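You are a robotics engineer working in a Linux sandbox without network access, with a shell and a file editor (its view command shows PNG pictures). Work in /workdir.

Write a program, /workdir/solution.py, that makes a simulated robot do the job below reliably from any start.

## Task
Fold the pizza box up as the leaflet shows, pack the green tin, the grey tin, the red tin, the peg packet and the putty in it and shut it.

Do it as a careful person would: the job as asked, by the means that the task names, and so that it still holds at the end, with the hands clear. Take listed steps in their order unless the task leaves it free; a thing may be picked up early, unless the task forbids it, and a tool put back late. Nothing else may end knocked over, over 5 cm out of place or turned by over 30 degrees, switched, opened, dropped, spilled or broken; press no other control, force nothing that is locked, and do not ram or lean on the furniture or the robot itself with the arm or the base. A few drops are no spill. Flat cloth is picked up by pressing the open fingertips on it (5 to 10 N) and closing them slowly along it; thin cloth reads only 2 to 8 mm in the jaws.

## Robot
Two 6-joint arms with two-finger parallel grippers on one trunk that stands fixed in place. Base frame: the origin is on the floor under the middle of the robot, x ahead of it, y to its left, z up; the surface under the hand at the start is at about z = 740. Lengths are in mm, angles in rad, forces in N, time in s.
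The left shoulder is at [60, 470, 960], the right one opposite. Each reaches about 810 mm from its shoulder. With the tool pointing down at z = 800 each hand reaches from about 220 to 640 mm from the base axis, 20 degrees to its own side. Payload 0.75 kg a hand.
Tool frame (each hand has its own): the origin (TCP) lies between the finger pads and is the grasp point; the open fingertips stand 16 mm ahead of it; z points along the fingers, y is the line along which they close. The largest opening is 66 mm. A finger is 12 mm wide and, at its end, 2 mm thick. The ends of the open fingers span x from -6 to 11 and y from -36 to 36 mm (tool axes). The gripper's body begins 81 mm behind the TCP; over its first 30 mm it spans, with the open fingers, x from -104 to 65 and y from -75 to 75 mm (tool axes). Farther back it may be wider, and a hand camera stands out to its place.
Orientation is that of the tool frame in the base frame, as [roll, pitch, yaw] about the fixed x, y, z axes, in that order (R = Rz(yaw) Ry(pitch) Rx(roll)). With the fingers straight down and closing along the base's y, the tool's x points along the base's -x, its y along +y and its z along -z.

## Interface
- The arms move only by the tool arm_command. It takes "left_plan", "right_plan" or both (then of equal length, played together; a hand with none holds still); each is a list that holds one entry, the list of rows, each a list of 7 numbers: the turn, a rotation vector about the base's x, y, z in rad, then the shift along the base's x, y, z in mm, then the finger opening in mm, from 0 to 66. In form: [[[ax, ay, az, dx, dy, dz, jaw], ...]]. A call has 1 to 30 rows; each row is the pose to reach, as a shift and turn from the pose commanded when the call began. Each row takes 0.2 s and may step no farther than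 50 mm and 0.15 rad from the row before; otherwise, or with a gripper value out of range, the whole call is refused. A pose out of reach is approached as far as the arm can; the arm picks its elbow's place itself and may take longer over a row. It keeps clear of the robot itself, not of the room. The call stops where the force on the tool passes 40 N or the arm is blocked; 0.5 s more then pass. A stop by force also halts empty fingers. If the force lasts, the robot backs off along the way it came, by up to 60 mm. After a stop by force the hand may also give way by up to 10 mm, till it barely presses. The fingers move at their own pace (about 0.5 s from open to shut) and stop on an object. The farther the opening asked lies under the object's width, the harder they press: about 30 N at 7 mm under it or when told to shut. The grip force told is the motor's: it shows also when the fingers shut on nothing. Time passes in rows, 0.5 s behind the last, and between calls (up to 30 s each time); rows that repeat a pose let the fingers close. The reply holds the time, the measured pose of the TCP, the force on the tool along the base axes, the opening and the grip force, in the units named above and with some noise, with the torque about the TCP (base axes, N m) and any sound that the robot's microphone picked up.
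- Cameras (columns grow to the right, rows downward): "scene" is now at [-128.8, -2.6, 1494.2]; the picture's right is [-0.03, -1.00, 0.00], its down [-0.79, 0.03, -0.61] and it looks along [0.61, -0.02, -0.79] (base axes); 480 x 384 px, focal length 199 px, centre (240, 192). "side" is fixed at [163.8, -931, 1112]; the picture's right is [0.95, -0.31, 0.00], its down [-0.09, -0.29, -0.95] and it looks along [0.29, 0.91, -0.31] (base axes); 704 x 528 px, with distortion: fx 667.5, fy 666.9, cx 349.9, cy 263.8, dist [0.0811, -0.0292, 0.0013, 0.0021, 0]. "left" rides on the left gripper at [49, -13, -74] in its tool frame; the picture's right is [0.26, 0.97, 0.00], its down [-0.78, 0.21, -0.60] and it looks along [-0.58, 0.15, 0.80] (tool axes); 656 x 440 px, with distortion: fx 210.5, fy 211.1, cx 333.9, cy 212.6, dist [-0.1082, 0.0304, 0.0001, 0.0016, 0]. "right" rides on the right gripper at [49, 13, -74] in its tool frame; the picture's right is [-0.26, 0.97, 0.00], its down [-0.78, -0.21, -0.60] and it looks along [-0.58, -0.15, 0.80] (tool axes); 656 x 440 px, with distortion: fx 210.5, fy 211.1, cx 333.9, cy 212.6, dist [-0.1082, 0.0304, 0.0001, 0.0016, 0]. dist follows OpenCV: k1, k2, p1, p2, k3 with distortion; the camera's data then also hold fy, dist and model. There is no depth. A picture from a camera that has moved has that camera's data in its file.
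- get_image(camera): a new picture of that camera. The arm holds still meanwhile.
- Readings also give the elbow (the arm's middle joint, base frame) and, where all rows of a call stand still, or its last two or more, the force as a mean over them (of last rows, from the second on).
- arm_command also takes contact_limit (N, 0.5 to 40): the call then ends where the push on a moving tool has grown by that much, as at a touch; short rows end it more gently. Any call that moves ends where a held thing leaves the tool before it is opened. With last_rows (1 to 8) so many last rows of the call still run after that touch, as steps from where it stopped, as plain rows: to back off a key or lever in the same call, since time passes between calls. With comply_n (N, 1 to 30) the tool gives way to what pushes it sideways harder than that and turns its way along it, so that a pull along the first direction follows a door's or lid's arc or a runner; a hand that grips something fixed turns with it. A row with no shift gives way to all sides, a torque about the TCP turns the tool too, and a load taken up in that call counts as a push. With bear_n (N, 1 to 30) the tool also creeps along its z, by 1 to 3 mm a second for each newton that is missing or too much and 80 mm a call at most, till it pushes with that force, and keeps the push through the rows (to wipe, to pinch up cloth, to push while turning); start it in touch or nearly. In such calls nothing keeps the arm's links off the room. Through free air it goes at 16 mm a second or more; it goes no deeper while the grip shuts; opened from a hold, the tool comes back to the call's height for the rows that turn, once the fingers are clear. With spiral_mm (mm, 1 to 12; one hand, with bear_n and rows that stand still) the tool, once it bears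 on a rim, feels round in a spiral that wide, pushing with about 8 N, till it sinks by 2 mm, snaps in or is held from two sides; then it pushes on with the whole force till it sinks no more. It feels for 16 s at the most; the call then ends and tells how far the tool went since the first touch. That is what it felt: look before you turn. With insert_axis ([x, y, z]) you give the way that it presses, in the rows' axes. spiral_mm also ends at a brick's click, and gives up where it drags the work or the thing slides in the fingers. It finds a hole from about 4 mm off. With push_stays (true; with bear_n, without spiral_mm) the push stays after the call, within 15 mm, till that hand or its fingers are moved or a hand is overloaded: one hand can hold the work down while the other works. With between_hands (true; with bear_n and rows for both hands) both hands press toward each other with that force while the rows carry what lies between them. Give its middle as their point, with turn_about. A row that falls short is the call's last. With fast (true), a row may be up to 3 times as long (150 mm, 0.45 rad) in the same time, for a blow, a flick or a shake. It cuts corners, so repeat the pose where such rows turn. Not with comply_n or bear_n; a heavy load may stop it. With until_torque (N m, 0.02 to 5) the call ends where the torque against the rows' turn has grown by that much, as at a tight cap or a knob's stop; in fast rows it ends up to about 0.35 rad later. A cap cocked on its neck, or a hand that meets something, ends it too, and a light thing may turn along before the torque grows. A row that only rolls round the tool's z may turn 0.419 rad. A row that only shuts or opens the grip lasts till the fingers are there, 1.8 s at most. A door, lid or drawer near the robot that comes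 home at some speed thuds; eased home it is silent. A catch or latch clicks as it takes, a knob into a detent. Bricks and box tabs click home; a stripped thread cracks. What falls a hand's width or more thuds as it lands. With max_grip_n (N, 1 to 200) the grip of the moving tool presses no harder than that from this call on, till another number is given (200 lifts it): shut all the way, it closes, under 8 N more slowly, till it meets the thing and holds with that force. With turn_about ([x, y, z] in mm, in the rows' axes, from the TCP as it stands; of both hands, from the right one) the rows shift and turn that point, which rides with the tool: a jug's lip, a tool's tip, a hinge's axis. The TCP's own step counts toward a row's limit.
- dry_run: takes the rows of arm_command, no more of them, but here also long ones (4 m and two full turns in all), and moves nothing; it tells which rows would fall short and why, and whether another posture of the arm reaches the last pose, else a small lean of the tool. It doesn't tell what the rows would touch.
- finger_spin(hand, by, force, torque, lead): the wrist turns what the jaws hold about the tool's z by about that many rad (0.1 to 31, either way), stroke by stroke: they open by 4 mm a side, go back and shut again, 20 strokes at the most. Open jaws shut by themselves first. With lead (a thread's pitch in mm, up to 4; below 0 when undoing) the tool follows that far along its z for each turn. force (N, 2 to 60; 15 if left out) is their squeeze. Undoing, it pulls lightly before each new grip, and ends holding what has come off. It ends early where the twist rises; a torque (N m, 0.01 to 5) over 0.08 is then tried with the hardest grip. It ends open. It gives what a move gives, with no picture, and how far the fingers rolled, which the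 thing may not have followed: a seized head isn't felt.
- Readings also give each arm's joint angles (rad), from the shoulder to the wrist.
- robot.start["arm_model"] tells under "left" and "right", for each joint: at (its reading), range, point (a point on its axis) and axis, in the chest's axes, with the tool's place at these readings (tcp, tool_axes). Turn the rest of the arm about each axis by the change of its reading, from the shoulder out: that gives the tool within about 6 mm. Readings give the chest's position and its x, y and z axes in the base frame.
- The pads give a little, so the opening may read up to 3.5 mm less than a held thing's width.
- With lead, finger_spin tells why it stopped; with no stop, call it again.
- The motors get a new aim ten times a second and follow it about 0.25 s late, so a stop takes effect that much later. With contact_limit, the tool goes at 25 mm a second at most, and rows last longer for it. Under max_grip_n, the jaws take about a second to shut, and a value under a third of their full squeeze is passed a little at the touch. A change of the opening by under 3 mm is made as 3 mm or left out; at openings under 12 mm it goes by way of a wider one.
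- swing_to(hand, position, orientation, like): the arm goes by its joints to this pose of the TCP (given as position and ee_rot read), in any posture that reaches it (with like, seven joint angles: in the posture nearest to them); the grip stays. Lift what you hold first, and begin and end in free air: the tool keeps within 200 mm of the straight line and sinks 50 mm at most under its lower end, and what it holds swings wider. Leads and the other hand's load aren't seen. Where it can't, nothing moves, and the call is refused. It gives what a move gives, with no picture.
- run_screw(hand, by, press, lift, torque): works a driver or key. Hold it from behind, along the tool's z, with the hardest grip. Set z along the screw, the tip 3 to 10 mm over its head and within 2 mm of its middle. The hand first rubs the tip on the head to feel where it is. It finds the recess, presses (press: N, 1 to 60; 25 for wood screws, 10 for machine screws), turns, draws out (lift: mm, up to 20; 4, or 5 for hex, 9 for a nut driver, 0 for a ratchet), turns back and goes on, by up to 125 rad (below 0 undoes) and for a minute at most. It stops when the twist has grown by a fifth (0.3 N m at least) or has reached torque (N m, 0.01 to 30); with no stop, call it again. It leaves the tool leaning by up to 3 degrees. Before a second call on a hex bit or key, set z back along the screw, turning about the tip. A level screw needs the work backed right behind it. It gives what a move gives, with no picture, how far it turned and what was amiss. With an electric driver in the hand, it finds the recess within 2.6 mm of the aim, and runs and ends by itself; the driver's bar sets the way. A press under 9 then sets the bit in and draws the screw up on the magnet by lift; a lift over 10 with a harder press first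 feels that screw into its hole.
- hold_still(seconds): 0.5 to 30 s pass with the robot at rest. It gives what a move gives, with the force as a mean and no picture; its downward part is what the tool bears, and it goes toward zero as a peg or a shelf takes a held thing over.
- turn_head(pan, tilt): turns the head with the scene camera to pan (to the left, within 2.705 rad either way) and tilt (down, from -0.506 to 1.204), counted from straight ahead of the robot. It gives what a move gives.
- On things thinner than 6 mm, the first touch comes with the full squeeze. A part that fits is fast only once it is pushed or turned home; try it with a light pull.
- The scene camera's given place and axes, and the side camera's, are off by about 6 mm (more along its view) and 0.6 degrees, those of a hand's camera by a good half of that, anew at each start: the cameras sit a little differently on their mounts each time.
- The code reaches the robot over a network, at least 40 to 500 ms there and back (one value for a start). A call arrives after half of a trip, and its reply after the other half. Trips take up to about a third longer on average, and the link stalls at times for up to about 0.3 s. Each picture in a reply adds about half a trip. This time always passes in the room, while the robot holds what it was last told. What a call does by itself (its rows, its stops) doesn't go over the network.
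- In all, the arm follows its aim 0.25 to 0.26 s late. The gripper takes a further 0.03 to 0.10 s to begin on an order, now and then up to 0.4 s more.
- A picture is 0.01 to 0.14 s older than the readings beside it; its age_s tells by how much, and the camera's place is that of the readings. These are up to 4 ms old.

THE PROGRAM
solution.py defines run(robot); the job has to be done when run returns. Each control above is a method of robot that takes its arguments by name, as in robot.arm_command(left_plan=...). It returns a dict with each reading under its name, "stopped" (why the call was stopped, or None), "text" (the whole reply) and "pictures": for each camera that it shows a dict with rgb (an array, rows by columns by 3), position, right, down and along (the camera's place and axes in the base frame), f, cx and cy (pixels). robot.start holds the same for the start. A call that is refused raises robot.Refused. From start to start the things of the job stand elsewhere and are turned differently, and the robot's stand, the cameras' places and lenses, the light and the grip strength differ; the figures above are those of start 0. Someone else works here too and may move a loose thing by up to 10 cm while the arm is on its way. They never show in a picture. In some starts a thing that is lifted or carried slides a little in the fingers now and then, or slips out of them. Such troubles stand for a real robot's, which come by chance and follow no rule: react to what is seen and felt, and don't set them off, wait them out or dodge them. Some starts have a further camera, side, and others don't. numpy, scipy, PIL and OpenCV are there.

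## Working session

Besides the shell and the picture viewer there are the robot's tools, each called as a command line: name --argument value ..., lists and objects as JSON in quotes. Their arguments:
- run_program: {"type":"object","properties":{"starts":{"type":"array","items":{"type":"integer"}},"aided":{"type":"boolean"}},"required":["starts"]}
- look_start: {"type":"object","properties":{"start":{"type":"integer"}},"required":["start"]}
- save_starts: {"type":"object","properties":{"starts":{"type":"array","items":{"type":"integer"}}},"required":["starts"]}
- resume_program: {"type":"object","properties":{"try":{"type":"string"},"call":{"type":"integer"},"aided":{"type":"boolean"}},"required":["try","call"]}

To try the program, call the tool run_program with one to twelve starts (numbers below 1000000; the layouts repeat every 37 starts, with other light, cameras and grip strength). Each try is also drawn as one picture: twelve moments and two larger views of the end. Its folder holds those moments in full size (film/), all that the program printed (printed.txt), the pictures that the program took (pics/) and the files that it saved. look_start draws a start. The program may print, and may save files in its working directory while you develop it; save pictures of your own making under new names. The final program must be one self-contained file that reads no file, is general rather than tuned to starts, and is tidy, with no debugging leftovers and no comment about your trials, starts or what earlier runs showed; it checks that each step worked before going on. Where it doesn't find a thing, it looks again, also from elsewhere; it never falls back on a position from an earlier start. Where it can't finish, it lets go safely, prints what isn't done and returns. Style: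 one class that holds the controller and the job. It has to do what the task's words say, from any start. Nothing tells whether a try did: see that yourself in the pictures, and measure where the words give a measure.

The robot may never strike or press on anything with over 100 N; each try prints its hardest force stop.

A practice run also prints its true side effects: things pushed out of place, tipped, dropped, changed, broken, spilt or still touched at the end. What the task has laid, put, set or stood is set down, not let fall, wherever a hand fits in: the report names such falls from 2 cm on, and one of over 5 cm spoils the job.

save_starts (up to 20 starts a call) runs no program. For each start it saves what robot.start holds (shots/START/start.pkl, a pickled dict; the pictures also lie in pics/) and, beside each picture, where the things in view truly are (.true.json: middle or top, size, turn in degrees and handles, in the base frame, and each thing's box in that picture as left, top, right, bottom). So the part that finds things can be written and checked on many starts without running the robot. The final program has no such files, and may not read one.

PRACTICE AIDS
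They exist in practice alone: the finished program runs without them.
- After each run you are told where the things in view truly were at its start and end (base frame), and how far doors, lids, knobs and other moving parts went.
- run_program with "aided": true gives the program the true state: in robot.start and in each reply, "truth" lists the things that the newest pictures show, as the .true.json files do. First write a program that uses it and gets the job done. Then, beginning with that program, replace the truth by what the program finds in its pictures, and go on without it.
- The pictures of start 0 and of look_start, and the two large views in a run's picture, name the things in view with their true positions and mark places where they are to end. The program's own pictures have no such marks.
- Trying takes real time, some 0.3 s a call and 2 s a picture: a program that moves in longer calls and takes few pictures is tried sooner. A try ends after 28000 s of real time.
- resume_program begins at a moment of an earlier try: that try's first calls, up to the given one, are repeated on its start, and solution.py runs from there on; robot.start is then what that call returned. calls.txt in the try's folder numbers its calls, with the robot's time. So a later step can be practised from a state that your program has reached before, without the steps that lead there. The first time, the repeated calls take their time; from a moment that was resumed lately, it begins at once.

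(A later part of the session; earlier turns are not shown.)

```bash
mkdir -p /workdir/dev; cd /workdir; cat > dev/lib0.py <<'E'
import numpy as np, cv2, pickle, json
from scipy.spatial.transform import Rotation as Rot
J=[0,1,3,4,5,6]
def rv(v): return cv2.Rodrigues(np.asarray(v,float))[0]
def log(R): return Rot.from_matrix(R).as_rotvec()
def pose(R=np.eye(3),p=(0,0,0)):
    T=np.eye(4); T[:3,:3]=R; T[:3,3]=p; return T
def rx(a): return rv([np.radians(a),0,0])
def ry(a): return rv([0,np.radians(a),0])
def rz(a): return rv([0,0,np.radians(a)])
DOWN=np.diag([-1.,1,-1])
def about(axis,pt,ang):
    R=rv(np.asarray(axis,float)*ang); return pose(R,pt-R@pt)
class Kin:
    def __init__(s,m,chest):
        s.at=np.array(m['at'])[J]; s.rng=np.array(m['range'])[J]
        s.pt=np.array(m['point'])[J]+chest; ax=np.array(m['axis'])[J]; s.ax=ax/np.linalg.norm(ax,axis=1)[:,None]
        U,_,V=np.linalg.svd(np.array(m['tool_axes']).T)
        s.T0=pose(U@V,np.array(m['tcp'])+chest)
    def fk(s,q,full=False):
        T=np.eye(4); P=[];A=[]
        for i in range(6):
            P.append(T[:3,:3]@s.pt[i]+T[:3,3]); A.append(T[:3,:3]@s.ax[i])
            T=T@about(s.ax[i],s.pt[i],q[i]-s.at[i])
        T=T@s.T0
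        return (T,np.array(P),np.array(A)) if full else T
    def jac(s,q):
        T,P,A=s.fk(q,True); return np.vstack([np.cross(A,T[:3,3]-P).T,A.T])
    def ik(s,G,q):
        q=np.array(q,float)
        for it in range(100):
            T,P,A=s.fk(q,True)
            e=np.r_[G[:3,3]-T[:3,3],200*log(G[:3,:3]@T[:3,:3].T)]
            if np.linalg.norm(e)<1e-3: break
            Jm=np.vstack([np.cross(A,T[:3,3]-P).T,200*A.T])
            d=np.linalg.solve(Jm.T@Jm+np.eye(6)*10,Jm.T@e); q+=d*min(1,0.3/abs(d).max())
        return q,np.linalg.norm(e)
def campose(p): 
    U,_,V=np.linalg.svd(np.array([p['right'],p['down'],p['along']]).T); return pose(U@V,p['position'])
def project(p,T,P):
    P=np.asarray(P,float); c=(P-T[:3,3])@T[:3,:3]; z=np.maximum(c[...,2],1e-3); x=c[...,0]/z; y=c[...,1]/z
    k=p.get('dist',[0]*5); r2=x*x+y*y; g=1+k[0]*r2+k[1]*r2*r2+k[4]*r2**3
    xd=x*g+2*k[2]*x*y+k[3]*(r2+2*x*x); yd=y*g+k[2]*(r2+2*y*y)+2*k[3]*x*y
    return np.stack([p['f']*xd+p['cx'],p.get('fy',p['f'])*yd+p['cy']],-1)
def rays(p,T,uv):
    K=np.array([[p['f'],0,p['cx']],[0,p.get('fy',p['f']),p['cy']],[0,0,1]])
    n=cv2.undistortPointsIter(np.asarray(uv,float).reshape(-1,1,2),K,np.array(p.get('dist',[0]*5),float),None,None,(3,50,1e-6)).reshape(-1,2)
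    return np.c_[n,np.ones(len(n))]@T[:3,:3].T
def onplane(p,T,uv,z):
    d=rays(p,T,uv); return T[:3,3]+d*((z-T[2,3])/d[:,2])[:,None]
def loadpic(path):
    p=json.load(open(path[:-4]+'.json')); p['rgb']=cv2.imread(path)[:,:,::-1].copy(); return p
class Bot:
    def __init__(s,robot):
        s.robot=robot; s.r=robot.start; s.log=[]
        s.kin={h:Kin(robot.start['arm_model'][h],np.array([0,0,960.])) for h in('left','right')}
        s.cmd={h:s.read(h) for h in s.kin}; s.jaw={h:66 for h in s.kin}
        s.log.append(('start',{k:v for k,v in robot.start.items() if k!='pictures'}))
    def read(s,h): return pose(Rot.from_euler('xyz',s.r[h+'_ee_rot']).as_matrix(),s.r[h+'_position'])
    def q(s,h): return np.array(s.r[h+'_joint angles'])[J]
    def note(s,kind): s.log.append((kind,{h:T.copy() for h,T in s.cmd.items()},{k:v for k,v in s.r.items() if k!='pictures'}))
    def swing(s,h,T):
        s.r=s.robot.swing_to(hand=h,position=T[:3,3].tolist(),orientation=Rot.from_matrix(T[:3,:3]).as_euler('xyz').tolist()); s.cmd[h]=T.copy(); s.note('swing')
    def move(s,speed=30,jaw={},kw={},**goal):
        n=1; s.jaw.update(jaw); d={}
        for h,G in goal.items():
            C=s.cmd[h]; d[h]=np.r_[log(G[:3,:3]@C[:3,:3].T),G[:3,3]-C[:3,3]]
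            n=max(n,np.linalg.norm(d[h][:3])/0.12,np.linalg.norm(d[h][3:])/speed)
        n=min(30,int(np.ceil(n)))
        s.r=s.robot.arm_command(**{h+'_plan':[[[*(d[h]*k/n).tolist(),s.jaw[h]] for k in range(1,n+1)]] for h in d},**kw)
        s.cmd.update(goal); s.note('move')
        if s.r['stopped']: print('STOP',s.r['stopped'])
    def pic(s,c):
        r=s.robot.get_image(camera=c); s.log.append(('pic',c,r['pictures'][c],r.get('truth'),dict(s.jaw))); return r['pictures'][c]
    def save(s): pickle.dump(s.log,open('log.pkl','wb'))
E
python3 - <<'E'
import sys; sys.path.insert(0,'/workdir/dev')
from lib0 import *
p=loadpic('/workdir/shots/0/pics/000_side.png'); T=campose(p)
print('leaflet',onplane(p,T,[[458,277],[649,390]],741).round())
print('table',onplane(p,T,[[167,274],[207,525],[555,527],[703,503]],740).round())
s=loadpic('/workdir/shots/0/pics/000_scene.png'); S=campose(s)
def tri(a,b):
    d1=rays(p,T,[a])[0]; d2=rays(s,S,[b])[0]
    t=np.linalg.lstsq(np.c_[d1,-d2],S[:3,3]-T[:3,3],rcond=None)[0]; return (T[:3,3]+d1*t[0]).round(),(S[:3,3]+d2*t[1]).round()
print('leaflet top left',tri([545,114],[224,97]))
for z in (800,820,833,850): print(z,onplane(p,T,[[144,180],[192,527]],z).round(),onplane(s,S,[[56,241],[240,238],[418,235]],z).round())
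E
```

```text
leaflet [[ 664.   31.  741.]
 [ 692. -383.  741.]]
table [[ 197.  201.  740.]
 [ 193. -460.  740.]
 [ 461. -546.  740.]
 [ 597. -555.  740.]]
leaflet top left (array([ 812.,   46., 1004.]), array([ 818.,   43., 1014.]))
800 [[ 180.  766.  800.]
 [ 178. -534.  800.]] [[ 198.  667.  800.]
 [ 188.  -13.  800.]
 [ 178. -684.  800.]]
820 [[ 179.  658.  820.]
 [ 177. -560.  820.]] [[ 189.  648.  820.]
 [ 179.  -13.  820.]
 [ 169. -665.  820.]]
833 [[ 179.  587.  833.]
 [ 177. -576.  833.]] [[ 183.  636.  833.]
 [ 173.  -13.  833.]
 [ 164. -652.  833.]]
850 [[ 178.  494.  850.]
 [ 176. -598.  850.]] [[ 175.  619.  850.]
 [ 165.  -12.  850.]
 [ 156. -635.  850.]]
```

```bash
cd /workdir; cat > solution.py <<'E'
import sys; sys.path.insert(0,'/workdir/dev')
from lib0 import *
import time
def run(robot):
    b=Bot(robot); t0=time.time()
    box=[t for t in robot.start['truth'] if t['name']=='pizza box'][0]; c=np.array(box['centre'])
    park={'left':pose(DOWN,[330,400,1000]),'right':pose(DOWN,[330,-400,1000])}
    rng=np.random.default_rng(int(c[0]))
    try:
        for h in park: b.swing(h,park[h])
        print(b.r['text'])
        for h,sg in(('left',1),('right',-1)):
            n=0
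            while n<22:
                p=np.array([rng.uniform(260,480),c[1]+sg*rng.uniform(-50,280)-(60 if sg<0 else 0),rng.uniform(790,930)])
                t=rng.normal(size=2); t*=rng.uniform(0,0.8)/np.linalg.norm(t)
                R=rv([*t,0])@rz(rng.uniform(-110,110)-sg*60)@DOWN
                G=pose(R,p); q,e=b.kin[h].ik(G,b.q(h))
                if e>0.1 or q[2]<0.4 or not 0.4<q[4]<2.0 or abs(q[5])>2.6 or abs(q[3])>1.3: continue
                body=np.array([[x,y,z] for x in(-120,70) for y in(-80,80) for z in(-75,-200)])@R.T+p
                if (body[:,2]<775).any() or ((body[:,0]<200)&(body[:,2]<870)).any(): continue
                cam=p+R@[49,-13*sg,-74]; d=R@[-0.2,0.1*sg,1]; hit=cam+d*(743-cam[2])/d[2]
                if abs(hit[0]-c[0])>130 or not -330<hit[1]-c[1]<150: continue
                up=b.cmd[h].copy(); up[2,3]=920; b.move(**{h:up}); up=G.copy(); up[2,3]=920; b.move(**{h:up},jaw={h:[0,66,66,30][n%4]})
                b.move(**{h:G}); b.r=robot.hold_still(seconds=0.6); b.note('hold'); b.pic(h); n+=1
            b.move(**{h:pose(b.cmd[h][:3,:3],[*b.cmd[h][:2,3],950])}); b.move(**{h:park[h]},jaw={h:66})
        print('real',time.time()-t0)
        if abs(c[0]-353)<1:
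            o=np.array([664,31,741.]); a=np.array([28,-414,0.]); u=np.array([150,12,267.]); nrm=np.array([-.87,-.06,.49])
            R=rz(12)@ry(-22)@DOWN
            for fv in (0.73,0.45):
                for fu in (0.13,0.38,0.62,0.87):
                    cam=o+a*fu+u*fv+nrm*150
                    b.move(right=pose(R,cam-R@[49,13,-74])); b.pic('right')
    finally: b.save()
E
```

```text
(no output)
```

run_program --starts '[0,2]' --aided true

```text
start 0: the program ran to its end; ended at 352 s after 242 calls; force stops 0; side effects: none; picture: runs/003_start0/film.png
truly, at the start (base frame, mm): pizza box middle [353.0, -59.0, 741.0], turned -172.0 degrees; green tin middle [560.0, 147.0, 752.0], turned 104.0 degrees; pizza box inside top [353.0, -61.0, 743.0], turned -172.0 degrees; grey tin middle [652.0, 121.0, 752.0], turned -80.0 degrees; red tin middle [567.0, -24.0, 752.0], turned -116.0 degrees; peg packet middle [599.0, -389.0, 749.0], turned 126.0 degrees; putty middle [553.0, -154.0, 750.0], turned -105.0 degrees; pizza box inner wall middle [329.0, 122.0, 741.0], turned to -0.0 degrees (shut 90.0, open 0.0); pizza box wall top middle [333.0, 92.0, 741.0], turned to -0.0 degrees (shut 90.0, open 0.0); pizza box front wall middle [336.0, 63.0, 741.0], turned to -0.0 degrees (shut 90.0, open 0.0); pizza box left front ear middle [454.0, 78.0, 741.0], turned to -0.0 degrees (shut 90.0, open 0.0); pizza box right front ear middle [220.0, 47.0, 741.0], turned to -0.0 degrees (shut 90.0, open 0.0); small gun middle [395.0, 296.0, 747.0], turned -90.0 degrees; pizza box back wall middle [369.0, -182.0, 741.0], turned to -0.0 degrees (shut 90.0, open 0.0); pizza box lid middle [384.0, -299.0, 741.0], turned to 0.0 degrees (shut 90.0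, open 0.0); small gun middle [445.0, 296.0, 747.0], turned -90.0 degrees
truly, at the end (base frame, mm): pizza box middle [353.0, -59.0, 741.0], turned -172.0 degrees; green tin middle [560.0, 147.0, 752.0], turned 104.0 degrees; pizza box inside top [353.0, -61.0, 743.0], turned -172.0 degrees; grey tin middle [652.0, 121.0, 752.0], turned -80.0 degrees; red tin middle [567.0, -24.0, 752.0], turned -116.0 degrees; peg packet middle [599.0, -389.0, 749.0], turned 126.0 degrees; putty middle [553.0, -154.0, 750.0], turned -105.0 degrees; pizza box lid flap middle [399.0, -411.0, 741.0], turned to 0.0 degrees (shut 90.0, open 0.0); pizza box left lid wing middle [492.0, -288.0, 741.0], turned to 0.0 degrees (shut 90.0, open 0.0); pizza box lid middle [384.0, -299.0, 741.0], turned to 0.0 degrees (shut 90.0, open 0.0); small gun middle [395.0, 296.0, 747.0], turned -90.0 degrees; model hull middle [435.0, 580.0, 776.0], turned -90.0 degrees; small gun middle [445.0, 296.0, 747.0], turned -90.0 degrees; small gun middle [495.0, 296.0, 747.0], turned -90.0 degrees; radar dish middle [557.0, 433.0, 756.0], turned -90.0 degrees; pizza box left back ear middle [486.0, -165.0, 741.0], turned to 0.0 degrees (shut 90.0, open 0.0)
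truly, parts that move: pizza box inner wall turns from 90 (shut) to 0 (open) degrees: -0 at the start, -0 to -0 on the way, -0 at the end; pizza box wall top turns from 90 (shut) to 0 (open) degrees: -0 at the start, -0 to -0 on the way, -0 at the end; pizza box front wall turns from 90 (shut) to 0 (open) degrees: -0 at the start, -0 to -0 on the way, -0 at the end; pizza box left front ear turns from 90 (shut) to 0 (open) degrees: -0 at the start, -0 to -0 on the way, -0 at the end; pizza box right front ear turns from 90 (shut) to 0 (open) degrees: -0 at the start, -0 to -0 on the way, -0 at the end; pizza box back wall turns from 90 (shut) to 0 (open) degrees: -0 at the start, -0 to -0 on the way, -0 at the end; pizza box lid turns from 90 (shut) to 0 (open) degrees: 0 at the start, 0 to 0 on the way, 0 at the end; pizza box right back ear turns from 90 (shut) to 0 (open) degrees: 0 at the start, 0 to 0 on the way, 0 at the end
time: 3.2
left_position: [329.1, 398.5, 994.8]
left_ee_rot: [3.138, -0.017, 3.136]
left_wrist_force: [5.1, -1.6, 0.2]
left_wrist_torque: [0.02, 0.07, 0.09]
left_finger_gap: 66.1
left_grasp_force: 0.0
left_joint angles: [0.258, -0.225, 0.0, 2.035, 0.002, 1.351, 0.253]
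left_elbow: [51.0, 472.1, 1265.8]
right_position: [330.4, -398.6, 994.9]
right_ee_rot: [-3.136, -0.021, 3.136]
right_wrist_force: [4.6, 1.9, 1.8]
right_wrist_torque: [0.03, 0.1, -0.1]
right_finger_gap: 66.1
right_grasp_force: 0.0
right_joint angles: [0.258, -0.22, 0.0, 2.032, 0.002, 1.353, 0.262]
right_elbow: [53.2, -471.9, 1266.0]
chest position: [-0.1, 0.1, 960.0]
chest axes: [[1.0, -0.0001, 0.0], [0.0001, 1.0, 0.0], [0.0, 0.0, 1.0]]
head pan, tilt: [-0.033, 0.915]
real 384.09786677360535

start 2: the program ran to its end; ended at 355 s after 226 calls; force stops 0; side effects: none; picture: runs/003_start2/film.png
truly, at the start (base frame, mm): pizza box middle [361.0, -26.0, 741.0], turned -178.0 degrees; green tin middle [562.0, 15.0, 752.0], turned 104.0 degrees; pizza box inside top [361.0, -28.0, 743.0], turned -178.0 degrees; grey tin middle [579.0, 99.0, 752.0], turned 154.0 degrees; red tin middle [635.0, 72.0, 752.0], turned 96.0 degrees; peg packet middle [601.0, -87.0, 749.0], turned 168.0 degrees; putty middle [592.0, -183.0, 750.0], turned 64.0 degrees; pizza box inner wall middle [354.0, 156.0, 741.0], turned to -0.0 degrees (shut 90.0, open 0.0); pizza box wall top middle [355.0, 127.0, 741.0], turned to -0.0 degrees (shut 90.0, open 0.0); pizza box front wall middle [356.0, 97.0, 741.0], turned to -0.0 degrees (shut 90.0, open 0.0); pizza box right front ear middle [238.0, 92.0, 741.0], turned to -0.0 degrees (shut 90.0, open 0.0); pizza box back wall middle [366.0, -149.0, 741.0], turned to -0.0 degrees (shut 90.0, open 0.0); pizza box right back ear middle [248.0, -153.0, 741.0], turned to 0.0 degrees (shut 90.0, open 0.0); pizza box left front ear middle [474.0, 101.0, 741.0], turned to -0.0 degrees (shut 90.0, open 0.0); pizza box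 right side middle [243.0, -31.0, 741.0], turned to 0.0 degrees (shut 90.0, open 0.0); pizza box lid middle [371.0, -267.0, 741.0], turned to 0.0 degrees (shut 90.0, open 0.0)
truly, at the end (base frame, mm): pizza box middle [361.0, -26.0, 741.0], turned -178.0 degrees; green tin middle [562.0, 15.0, 752.0], turned 104.0 degrees; pizza box inside top [361.0, -28.0, 743.0], turned -178.0 degrees; grey tin middle [579.0, 99.0, 752.0], turned 154.0 degrees; red tin middle [635.0, 72.0, 752.0], turned 96.0 degrees; peg packet middle [601.0, -87.0, 749.0], turned 168.0 degrees; putty middle [592.0, -183.0, 750.0], turned 64.0 degrees; small gun middle [395.0, 396.0, 747.0], turned -90.0 degrees; pizza box lid flap middle [376.0, -380.0, 741.0], turned to 0.0 degrees (shut 90.0, open 0.0); small gun middle [445.0, 396.0, 747.0], turned -90.0 degrees; pizza box lid middle [371.0, -267.0, 741.0], turned to 0.0 degrees (shut 90.0, open 0.0); pizza box right lid wing middle [264.0, -275.0, 741.0], turned to 0.0 degrees (shut 90.0, open 0.0); small gun middle [495.0, 396.0, 747.0], turned -90.0 degrees; pizza box left lid wing middle [479.0, -266.0, 741.0], turned to 0.0 degrees (shut 90.0, open 0.0); radome middle [557.0, 425.0, 751.0], turned -90.0 degrees; anchor locker middle [557.0, 370.0, 747.0], turned -90.0 degrees
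truly, parts that move: pizza box inner wall turns from 90 (shut) to 0 (open) degrees: -0 at the start, -0 to -0 on the way, -0 at the end; pizza box wall top turns from 90 (shut) to 0 (open) degrees: -0 at the start, -0 to -0 on the way, -0 at the end; pizza box front wall turns from 90 (shut) to 0 (open) degrees: -0 at the start, -0 to -0 on the way, -0 at the end; pizza box right front ear turns from 90 (shut) to 0 (open) degrees: -0 at the start, -0 to -0 on the way, -0 at the end; pizza box back wall turns from 90 (shut) to 0 (open) degrees: -0 at the start, -0 to -0 on the way, -0 at the end; pizza box right back ear turns from 90 (shut) to 0 (open) degrees: 0 at the start, 0 to 0 on the way, 0 at the end; pizza box left front ear turns from 90 (shut) to 0 (open) degrees: -0 at the start, -0 to -0 on the way, -0 at the end; pizza box right side turns from 90 (shut) to 0 (open) degrees: 0 at the start, 0 to 0 on the way, 0 at the end
time: 3.5
left_position: [328.8, 398.3, 994.5]
left_ee_rot: [3.136, -0.021, -3.14]
left_wrist_force: [4.7, -2.3, 1.0]
left_wrist_torque: [0.04, 0.1, 0.09]
left_finger_gap: 66.0
left_grasp_force: 0.0
left_joint angles: [0.26, -0.225, 0.0, 2.037, 0.0, 1.353, 0.262]
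left_elbow: [51.0, 472.1, 1266.0]
right_position: [329.8, -398.6, 994.6]
right_ee_rot: [-3.138, -0.023, 3.138]
right_wrist_force: [3.9, 2.5, 1.4]
right_wrist_torque: [0.0, 0.09, -0.09]
right_finger_gap: 66.0
right_grasp_force: 0.0
right_joint angles: [0.258, -0.22, 0.0, 2.032, 0.002, 1.354, 0.26]
right_elbow: [53.0, -472.0, 1266.0]
chest position: [0.1, 0.1, 959.9]
chest axes: [[1.0, 0.0, 0.0], [0.0, 1.0, 0.0], [0.0, 0.0, 1.0]]
head pan, tilt: [0.052, 0.887]
real 403.250403881073
```

```bash
cd /workdir; ls -l --time-style=full-iso runs/003_start*/{solution.py,log.pkl,film.png}; cat > tmp/leaf.py <<'E'
import sys; sys.path.insert(0,'/workdir/dev')
from lib0 import *
L=pickle.load(open('runs/003_start0/log.pkl','rb'))
P=[e[2] for e in L if e[0]=='pic'][-8:]
o=np.array([664,31,741.]); a=np.array([28,-414,0.]); u=np.array([150,12,267.])
ims=[];k=0
for fv in (0.73,0.45):
    for fu in (0.13,0.38,0.62,0.87):
        X,Y=np.meshgrid(np.linspace(-.15,.15,360),np.linspace(.17,-.17,300))
        W=o+(fu+X)[...,None]*a+(fv+Y)[...,None]*u
        uv=project(P[k],campose(P[k]),W).astype(np.float32)
        ims.append(cv2.remap(P[k]['rgb'],uv,None,cv2.INTER_CUBIC)); k+=1
cv2.imwrite('tmp/a.png',np.vstack([np.hstack(ims[:4]),np.hstack(ims[4:])])[:,:,::-1])
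P=[e[2] for e in L if e[0]=='pic'][:44:4]+[P[0]]
cv2.imwrite('tmp/b.png',cv2.resize(np.vstack([np.hstack([p['rgb'] for p in P[i:i+4]]) for i in(0,4,8)])[:,:,::-1],None,fx=.6,fy=.6,interpolation=cv2.INTER_AREA))
E
python3 tmp/leaf.py
```

```text
-rw-r--r-- 1 agent agent  1129110 1970-01-01 00:00:00.000000000 +0000 runs/003_start0/film.png
-rw-r--r-- 1 agent agent 46174030 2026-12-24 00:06:24.119631239 +0000 runs/003_start0/log.pkl
-rw-r--r-- 1 agent agent     2078 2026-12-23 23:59:21.585378545 +0000 runs/003_start0/solution.py
-rw-r--r-- 1 agent agent  1207124 1970-01-01 00:00:00.000000000 +0000 runs/003_start2/film.png
-rw-r--r-- 1 agent agent 39182309 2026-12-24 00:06:05.427630556 +0000 runs/003_start2/log.pkl
-rw-r--r-- 1 agent agent     2078 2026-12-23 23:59:21.128366292 +0000 runs/003_start2/solution.py
```

View /workdir/tmp/a.png

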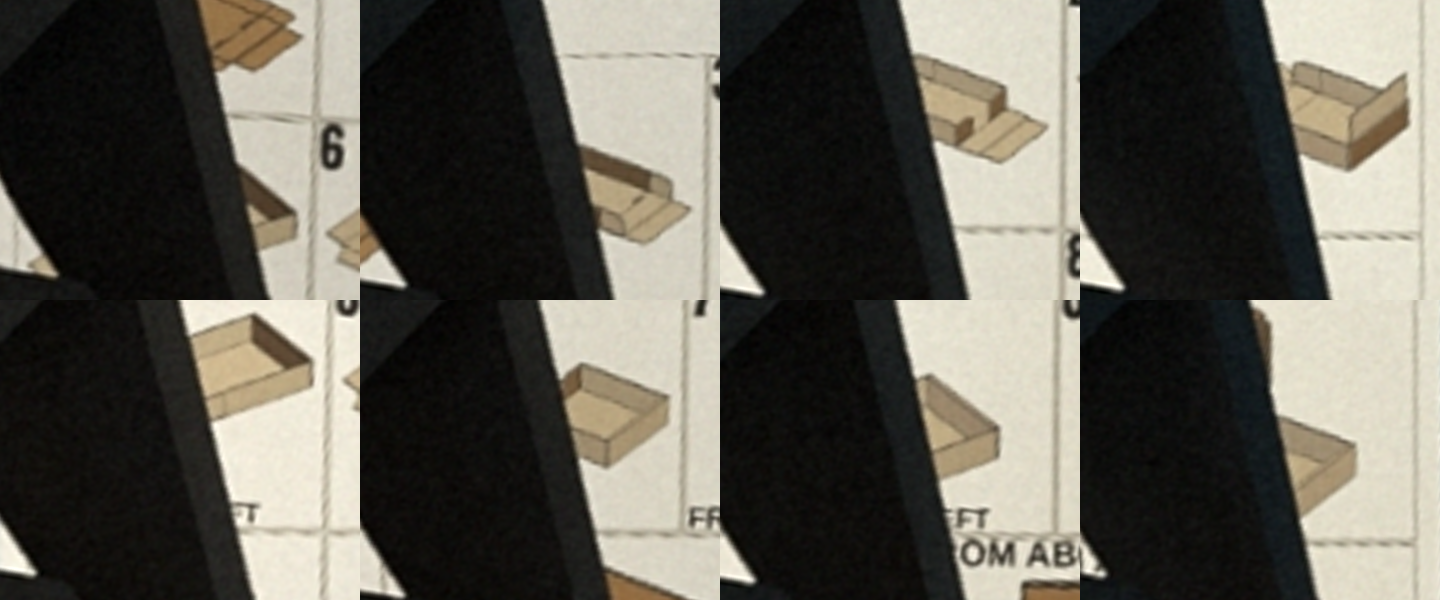

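View /workdir/tmp/b.png

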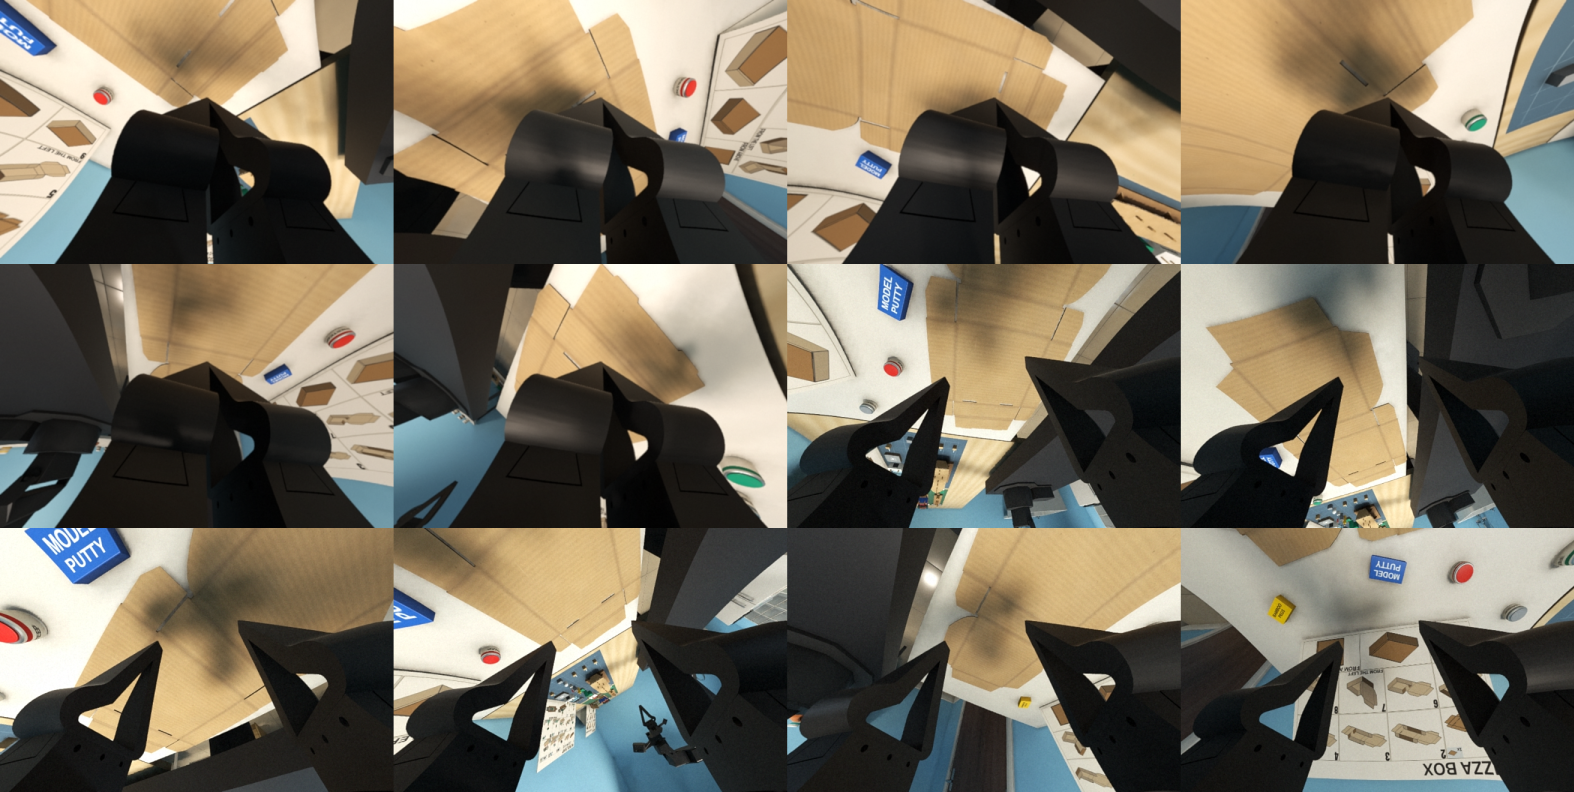

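```bash
cd /workdir; cat > tmp/sag.py <<'E'
import sys; sys.path.insert(0,'/workdir/dev')
from lib0 import *
np.set_printoptions(suppress=True,linewidth=200,precision=1)
L=pickle.load(open('runs/003_start0/log.pkl','rb'))
st=L[0][1]
h='left'
k=Kin(st['arm_model'][h],np.array([0,0,960.]))
qp=None;n=0
for e in L[1:]:
    if e[0]=='pic': continue
    r=e[2]; q=np.array(r[h+'_joint angles'])[J]; qc,er=k.ik(e[1][h],q)
    T=pose(Rot.from_euler('xyz',r[h+'_ee_rot']).as_matrix(),r[h+'_position'])
    if qp is None: qp=qc
    if n<14 or e[0]=='hold': print(e[0][:4],r['time'],(q-qc)*1000,np.sign(np.round((qc-qp)*30)).astype(int),T[:3,3]-e[1][h][:3,3],r[h+'_wrist_force'],round(np.linalg.norm(k.fk(q)[:3,3]-T[:3,3]),1),round(er,1))
    qp=qc; n+=1
    if n>88: break
E
python3 tmp/sag.py
cat > tmp/rect.py <<'E'
import sys; sys.path.insert(0,'/workdir/dev')
from lib0 import *
p=loadpic('/workdir/shots/2/pics/000_side.png'); T=campose(p)
B=pose(rz(2.3),[361,-26,740])
S=2.5
V,U=np.meshgrid(np.arange(230,-400,-1/S),np.arange(165,-165,-1/S))
W=np.stack([U,V,0*U+3],-1)@B[:3,:3].T+B[:3,3]
im=cv2.remap(p['rgb'],project(p,T,W).astype(np.float32),None,cv2.INTER_CUBIC)
cv2.imwrite('tmp/a.png',im[:,:,::-1])
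E
python3 tmp/rect.py
```

```text
swin 1.6 [ 6.5 17.6  0.5  1.8  0.5  4.4] [0 0 0 0 0 0] [ 0.1 -2.  -4.6] [5.4, -2.0, 1.5] 0.6 0.0
swin 3.2 [ 4.5 15.6  2.5  1.8  0.5  0.4] [0 0 0 0 0 0] [-0.9 -1.5 -5.2] [5.1, -1.6, 0.2] 0.3 0.0
move 4.5 [-3.5 -5.9  8.3  1.8  0.3 -9.5] [ 0  1  1  0 -1  0] [-2.6  1.5 -0.7] [0.4, 0.0, 1.7] 0.3 0.0
move 7.7 [ -8.2   0.8  23.3   1.9  -3.9 -12. ] [ 1  1 -1 -1  1  1] [-0.4  6.4 -7.4] [-4.9, 6.3, -0.7] 0.6 0.0
move 8.6 [ -8.2   2.8  18.5   1.9  -0.1 -10. ] [0 0 0 0 0 0] [ 0.1  5.9 -7.4] [-3.9, 6.4, -0.6] 0.6 0.0
hold 9.9 [ -6.2   2.8  18.5   1.9  -0.1 -10. ] [0 0 0 0 0 0] [ 0.1  5.7 -7.3] [-4.7, 7.4, -0.2] 0.7 0.0
move 11.1 [ -6.2   7.8  13.3   1.9   0.1 -10. ] [0 0 0 0 0 0] [ 0.6  5.1 -7.9] [-5.1, 9.1, -1.1] 0.6 0.0
move 12.2 [ 4.6 15.1  3.9 -2.3 -0.6 -4.3] [ 0  0 -1  1  1  1] [-2.1  0.6 -8.4] [-4.9, 6.0, 0.1] 0.4 0.0
move 13.9 [-1.4 11.4 -4.   1.3  3.4  6.4] [ 0  1  1  0 -1 -1] [-0.1  0.8 -4.1] [0.2, -1.8, 2.5] 0.6 0.0
hold 15.2 [-1.4 11.4 -4.   1.3  1.4  6.4] [0 0 0 0 0 0] [-0.1  0.8 -4.6] [0.8, 0.2, 1.9] 0.1 0.0
move 17.2 [-1.4 36.1 15.9  4.7 -4.6  1.7] [ 0 -1 -1  0  1  1] [ -3.2   3.6 -21.4] [-0.8, -0.5, -2.9] 0.4 0.0
move 20.6 [ 5.2 10.8 19.7 -0.5 -3.2  4.4] [-1  0 -1  1 -1 -1] [ -4.8   2.6 -11.2] [-7.1, 7.5, -0.7] 0.5 0.0
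move 21.7 [ 3.2 13.2 -7.1  0.5  5.4  6.4] [ 0  1  1  0 -1 -1] [-2.1 -0.9 -5.2] [0.6, -0.5, 2.2] 0.5 0.0
hold 23.0 [ 3.2 15.2 -7.1  0.5  3.4  6.4] [0 0 0 0 0 0] [-2.1 -0.9 -6.1] [-0.1, 0.5, 2.5] 0.6 0.0
hold 28.3 [ 1.1 37.3 -4.3  1.9  2.8  4.8] [0 0 0 0 0 0] [ -2.4   1.5 -19.4] [5.1, -12.1, 0.4] 0.7 0.0
hold 35.1 [ 1.7  4.3 13.5  3.1 -3.8  0.9] [0 0 0 0 0 0] [-3.8  3.4 -6.9] [1.4, -1.1, 2.5] 0.7 0.0
hold 43.9 [ 2.8  5.   6.6  2.4  1.1 -9. ] [0 0 0 0 0 0] [-2.9  1.3 -4.6] [0.2, -0.7, 2.0] 0.3 0.0
hold 53.0 [  5.9   6.6  13.9 -10.1  -8.2  -0.3] [0 0 0 0 0 0] [-4.3  1.1 -9.5] [0.3, -0.5, 2.3] 0.6 0.0
hold 59.9 [-3.4  8.8  7.7 -1.9 -1.6 -0.3] [0 0 0 0 0 0] [ 1.1  2.9 -6.6] [1.7, -1.6, 2.6] 0.6 0.0
hold 66.8 [-3.5 27.7 -5.5 -5.7  2.8  4.3] [0 0 0 0 0 0] [  1.9   2.3 -13.4] [5.2, -6.3, 1.8] 0.2 0.0
hold 73.0 [-7.4 13.2 -5.4 -1.8  5.  -1.1] [0 0 0 0 0 0] [ 3.1  2.  -4.5] [0.9, 0.9, 1.9] 0.2 0.0
hold 80.7 [ -4.9   5.7  26.9   2.8 -10.    2.9] [0 0 0 0 0 0] [  0.3   4.4 -11.6] [-5.6, 10.1, -1.6] 0.6 0.0
hold 86.5 [-0.5 -2.2 28.5 -5.  -8.9  2.6] [0 0 0 0 0 0] [-1.5  5.  -7.6] [1.3, -2.4, 1.6] 0.8 0.0
hold 95.0 [-3.   9.4  1.4  2.1  2.9 -7.9] [0 0 0 0 0 0] [-0.3  2.5 -5.3] [0.4, -0.2, 2.4] 0.5 0.0
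hold 102.7 [-4.3  1.7 10.7  4.9  0.2 -7. ] [0 0 0 0 0 0] [-0.3  4.2 -5.2] [0.5, 0.6, 1.8] 0.7 0.0
hold 110.8 [ 2.9  7.9 -3.2 -7.2  5.5  8.2] [0 0 0 0 0 0] [-1.2  1.2 -3.6] [1.3, 0.2, 1.6] 0.6 0.0
hold 117.8 [ -4.4  18.4 -13.2   3.2  13.    6.1] [0 0 0 0 0 0] [ 0.3  1.9 -6.4] [0.8, -1.0, 3.0] 0.4 0.0
hold 124.3 [ 6.7 30.5 24.5 -6.2 -5.1  6.9] [0 0 0 0 0 0] [ -6.2   5.4 -26.5] [1.3, -3.0, -3.1] 0.7 0.0
hold 131.9 [ 3.7 13.8 -1.5  4.   2.  -2.8] [0 0 0 0 0 0] [-3.  -0.3 -6.7] [-0.2, 0.6, 2.1] 0.2 0.0
hold 140.5 [ -7.1 -60.  150.7 -10.  -90.6 110.1] [0 0 0 0 0 0] [ 2.3 10.3 -9.3] [0.8, -1.6, 2.3] 0.4 0.0
hold 146.8 [ -9.6   6.9  70.   38.4 -41.7  64.2] [0 0 0 0 0 0] [ -2.6   9.7 -26.6] [7.0, -8.3, -1.3] 0.4 0.0
hold 154.0 [ -1.8 -18.2  38.6  -9.1 -22.9 102.4] [0 0 0 0 0 0] [-2.8  7.8 -2.6] [0.4, -0.9, 1.1] 0.5 0.0
```

View /workdir/tmp/a.png

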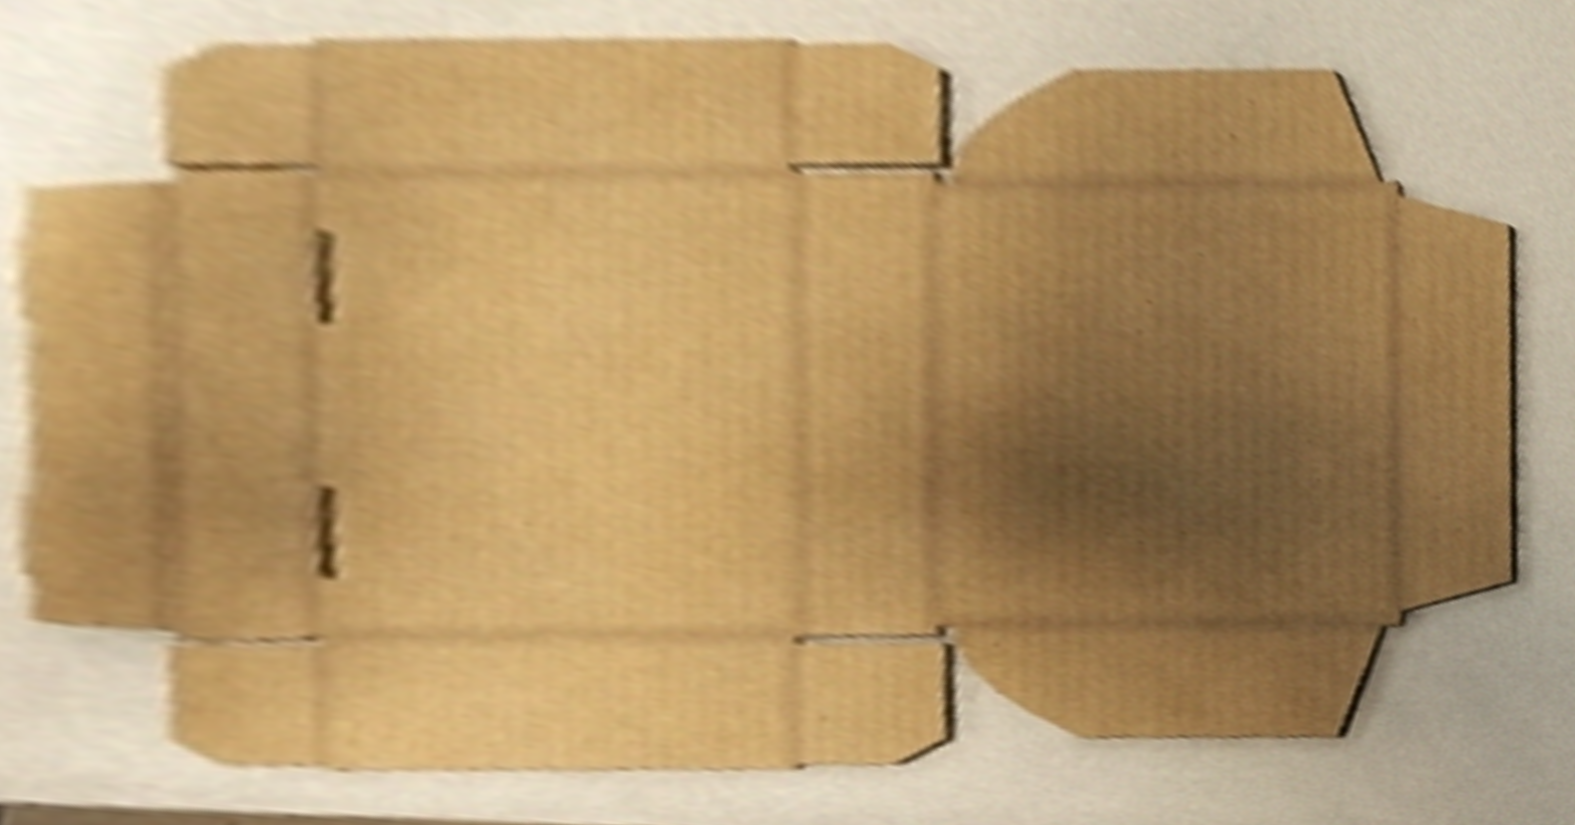

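```bash
cd /workdir; cat > solution.py <<'E'
import sys; sys.path.insert(0,'/workdir/dev')
from lib0 import *
import time
def run(robot):
    b=Bot(robot); t0=time.time()
    sp=robot.start['pictures']['side']; S=campose(sp)
    try:
        if abs(sp['position'][0]-163.8)<1:
            p=S[:3,3]+S[:3,2]*380+S[:3,1]*110
            z=S[:3,1]
            for k,(x,jaw) in enumerate([(-S[:3,0],66),(S[:3,2],66),(S[:3,2],0),(S[:3,0],0),(-S[:3,2],0)]):
                G=pose(np.c_[x,np.cross(z,x),z],p)
                try: b.swing('right',G)
                except robot.Refused as e: print(e); continue
                b.move(right=G,jaw={'right':jaw}); b.r=robot.hold_still(seconds=1); b.note('hold'); b.pic('side'); b.pic('right')
                print(b.r['right_finger_gap'])
        else:
            rng=np.random.default_rng(int(abs(sp['position'][0])))
            q={}
            for h,sg in(('left',1),('right',-1)):
                b.swing(h,pose(DOWN,[330,250*sg,900])); q[h]=b.kin[h].ik(b.cmd[h],b.q(h))[0]
            for it in range(90):
                plan={}; n=int(rng.choice([2,4,8])); sc=rng.choice([0.03,0.08,0.2]); n=max(n,int(sc*25))
                for h,sg in(('left',1),('right',-1)):
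                    while 1:
                        qn=q[h]+rng.uniform(-1,1,6)*sc*[1,1,1.5,1.5,1.5,1.5]; T=b.kin[h].fk(qn); p=T[:3,3]
                        Ts=[b.kin[h].fk(q[h]+(qn-q[h])*k/n) for k in range(n+1)]
                        ok=all(np.linalg.norm(A[:3,3]-B[:3,3])<45 and np.linalg.norm(log(A[:3,:3]@B[:3,:3].T))<.14 for A,B in zip(Ts,Ts[1:]))
                        if ok and 300<p[0]<580 and 160<p[1]*sg<450 and 880<p[2]<1000 and 0.5<qn[2]<2 and 0.6<qn[4]<2 and abs(qn[3])<1 and abs(qn[5])<2 and T[2,2]<-.6: break
                    C=b.cmd[h]; plan[h+'_plan']=[[[*log(A[:3,:3]@C[:3,:3].T).tolist(),*(A[:3,3]-C[:3,3]).tolist(),66] for A in Ts[1:]]]
                    q[h]=qn; b.cmd[h]=T
                b.r=robot.arm_command(**plan); b.note('jmove%d'%n)
                if b.r['stopped']: print(it,b.r['stopped'])
                if it%4==0: b.r=robot.hold_still(seconds=1); b.note('hold')
        print('real',time.time()-t0)
    finally: b.save()
E
```

```text
(no output)
```

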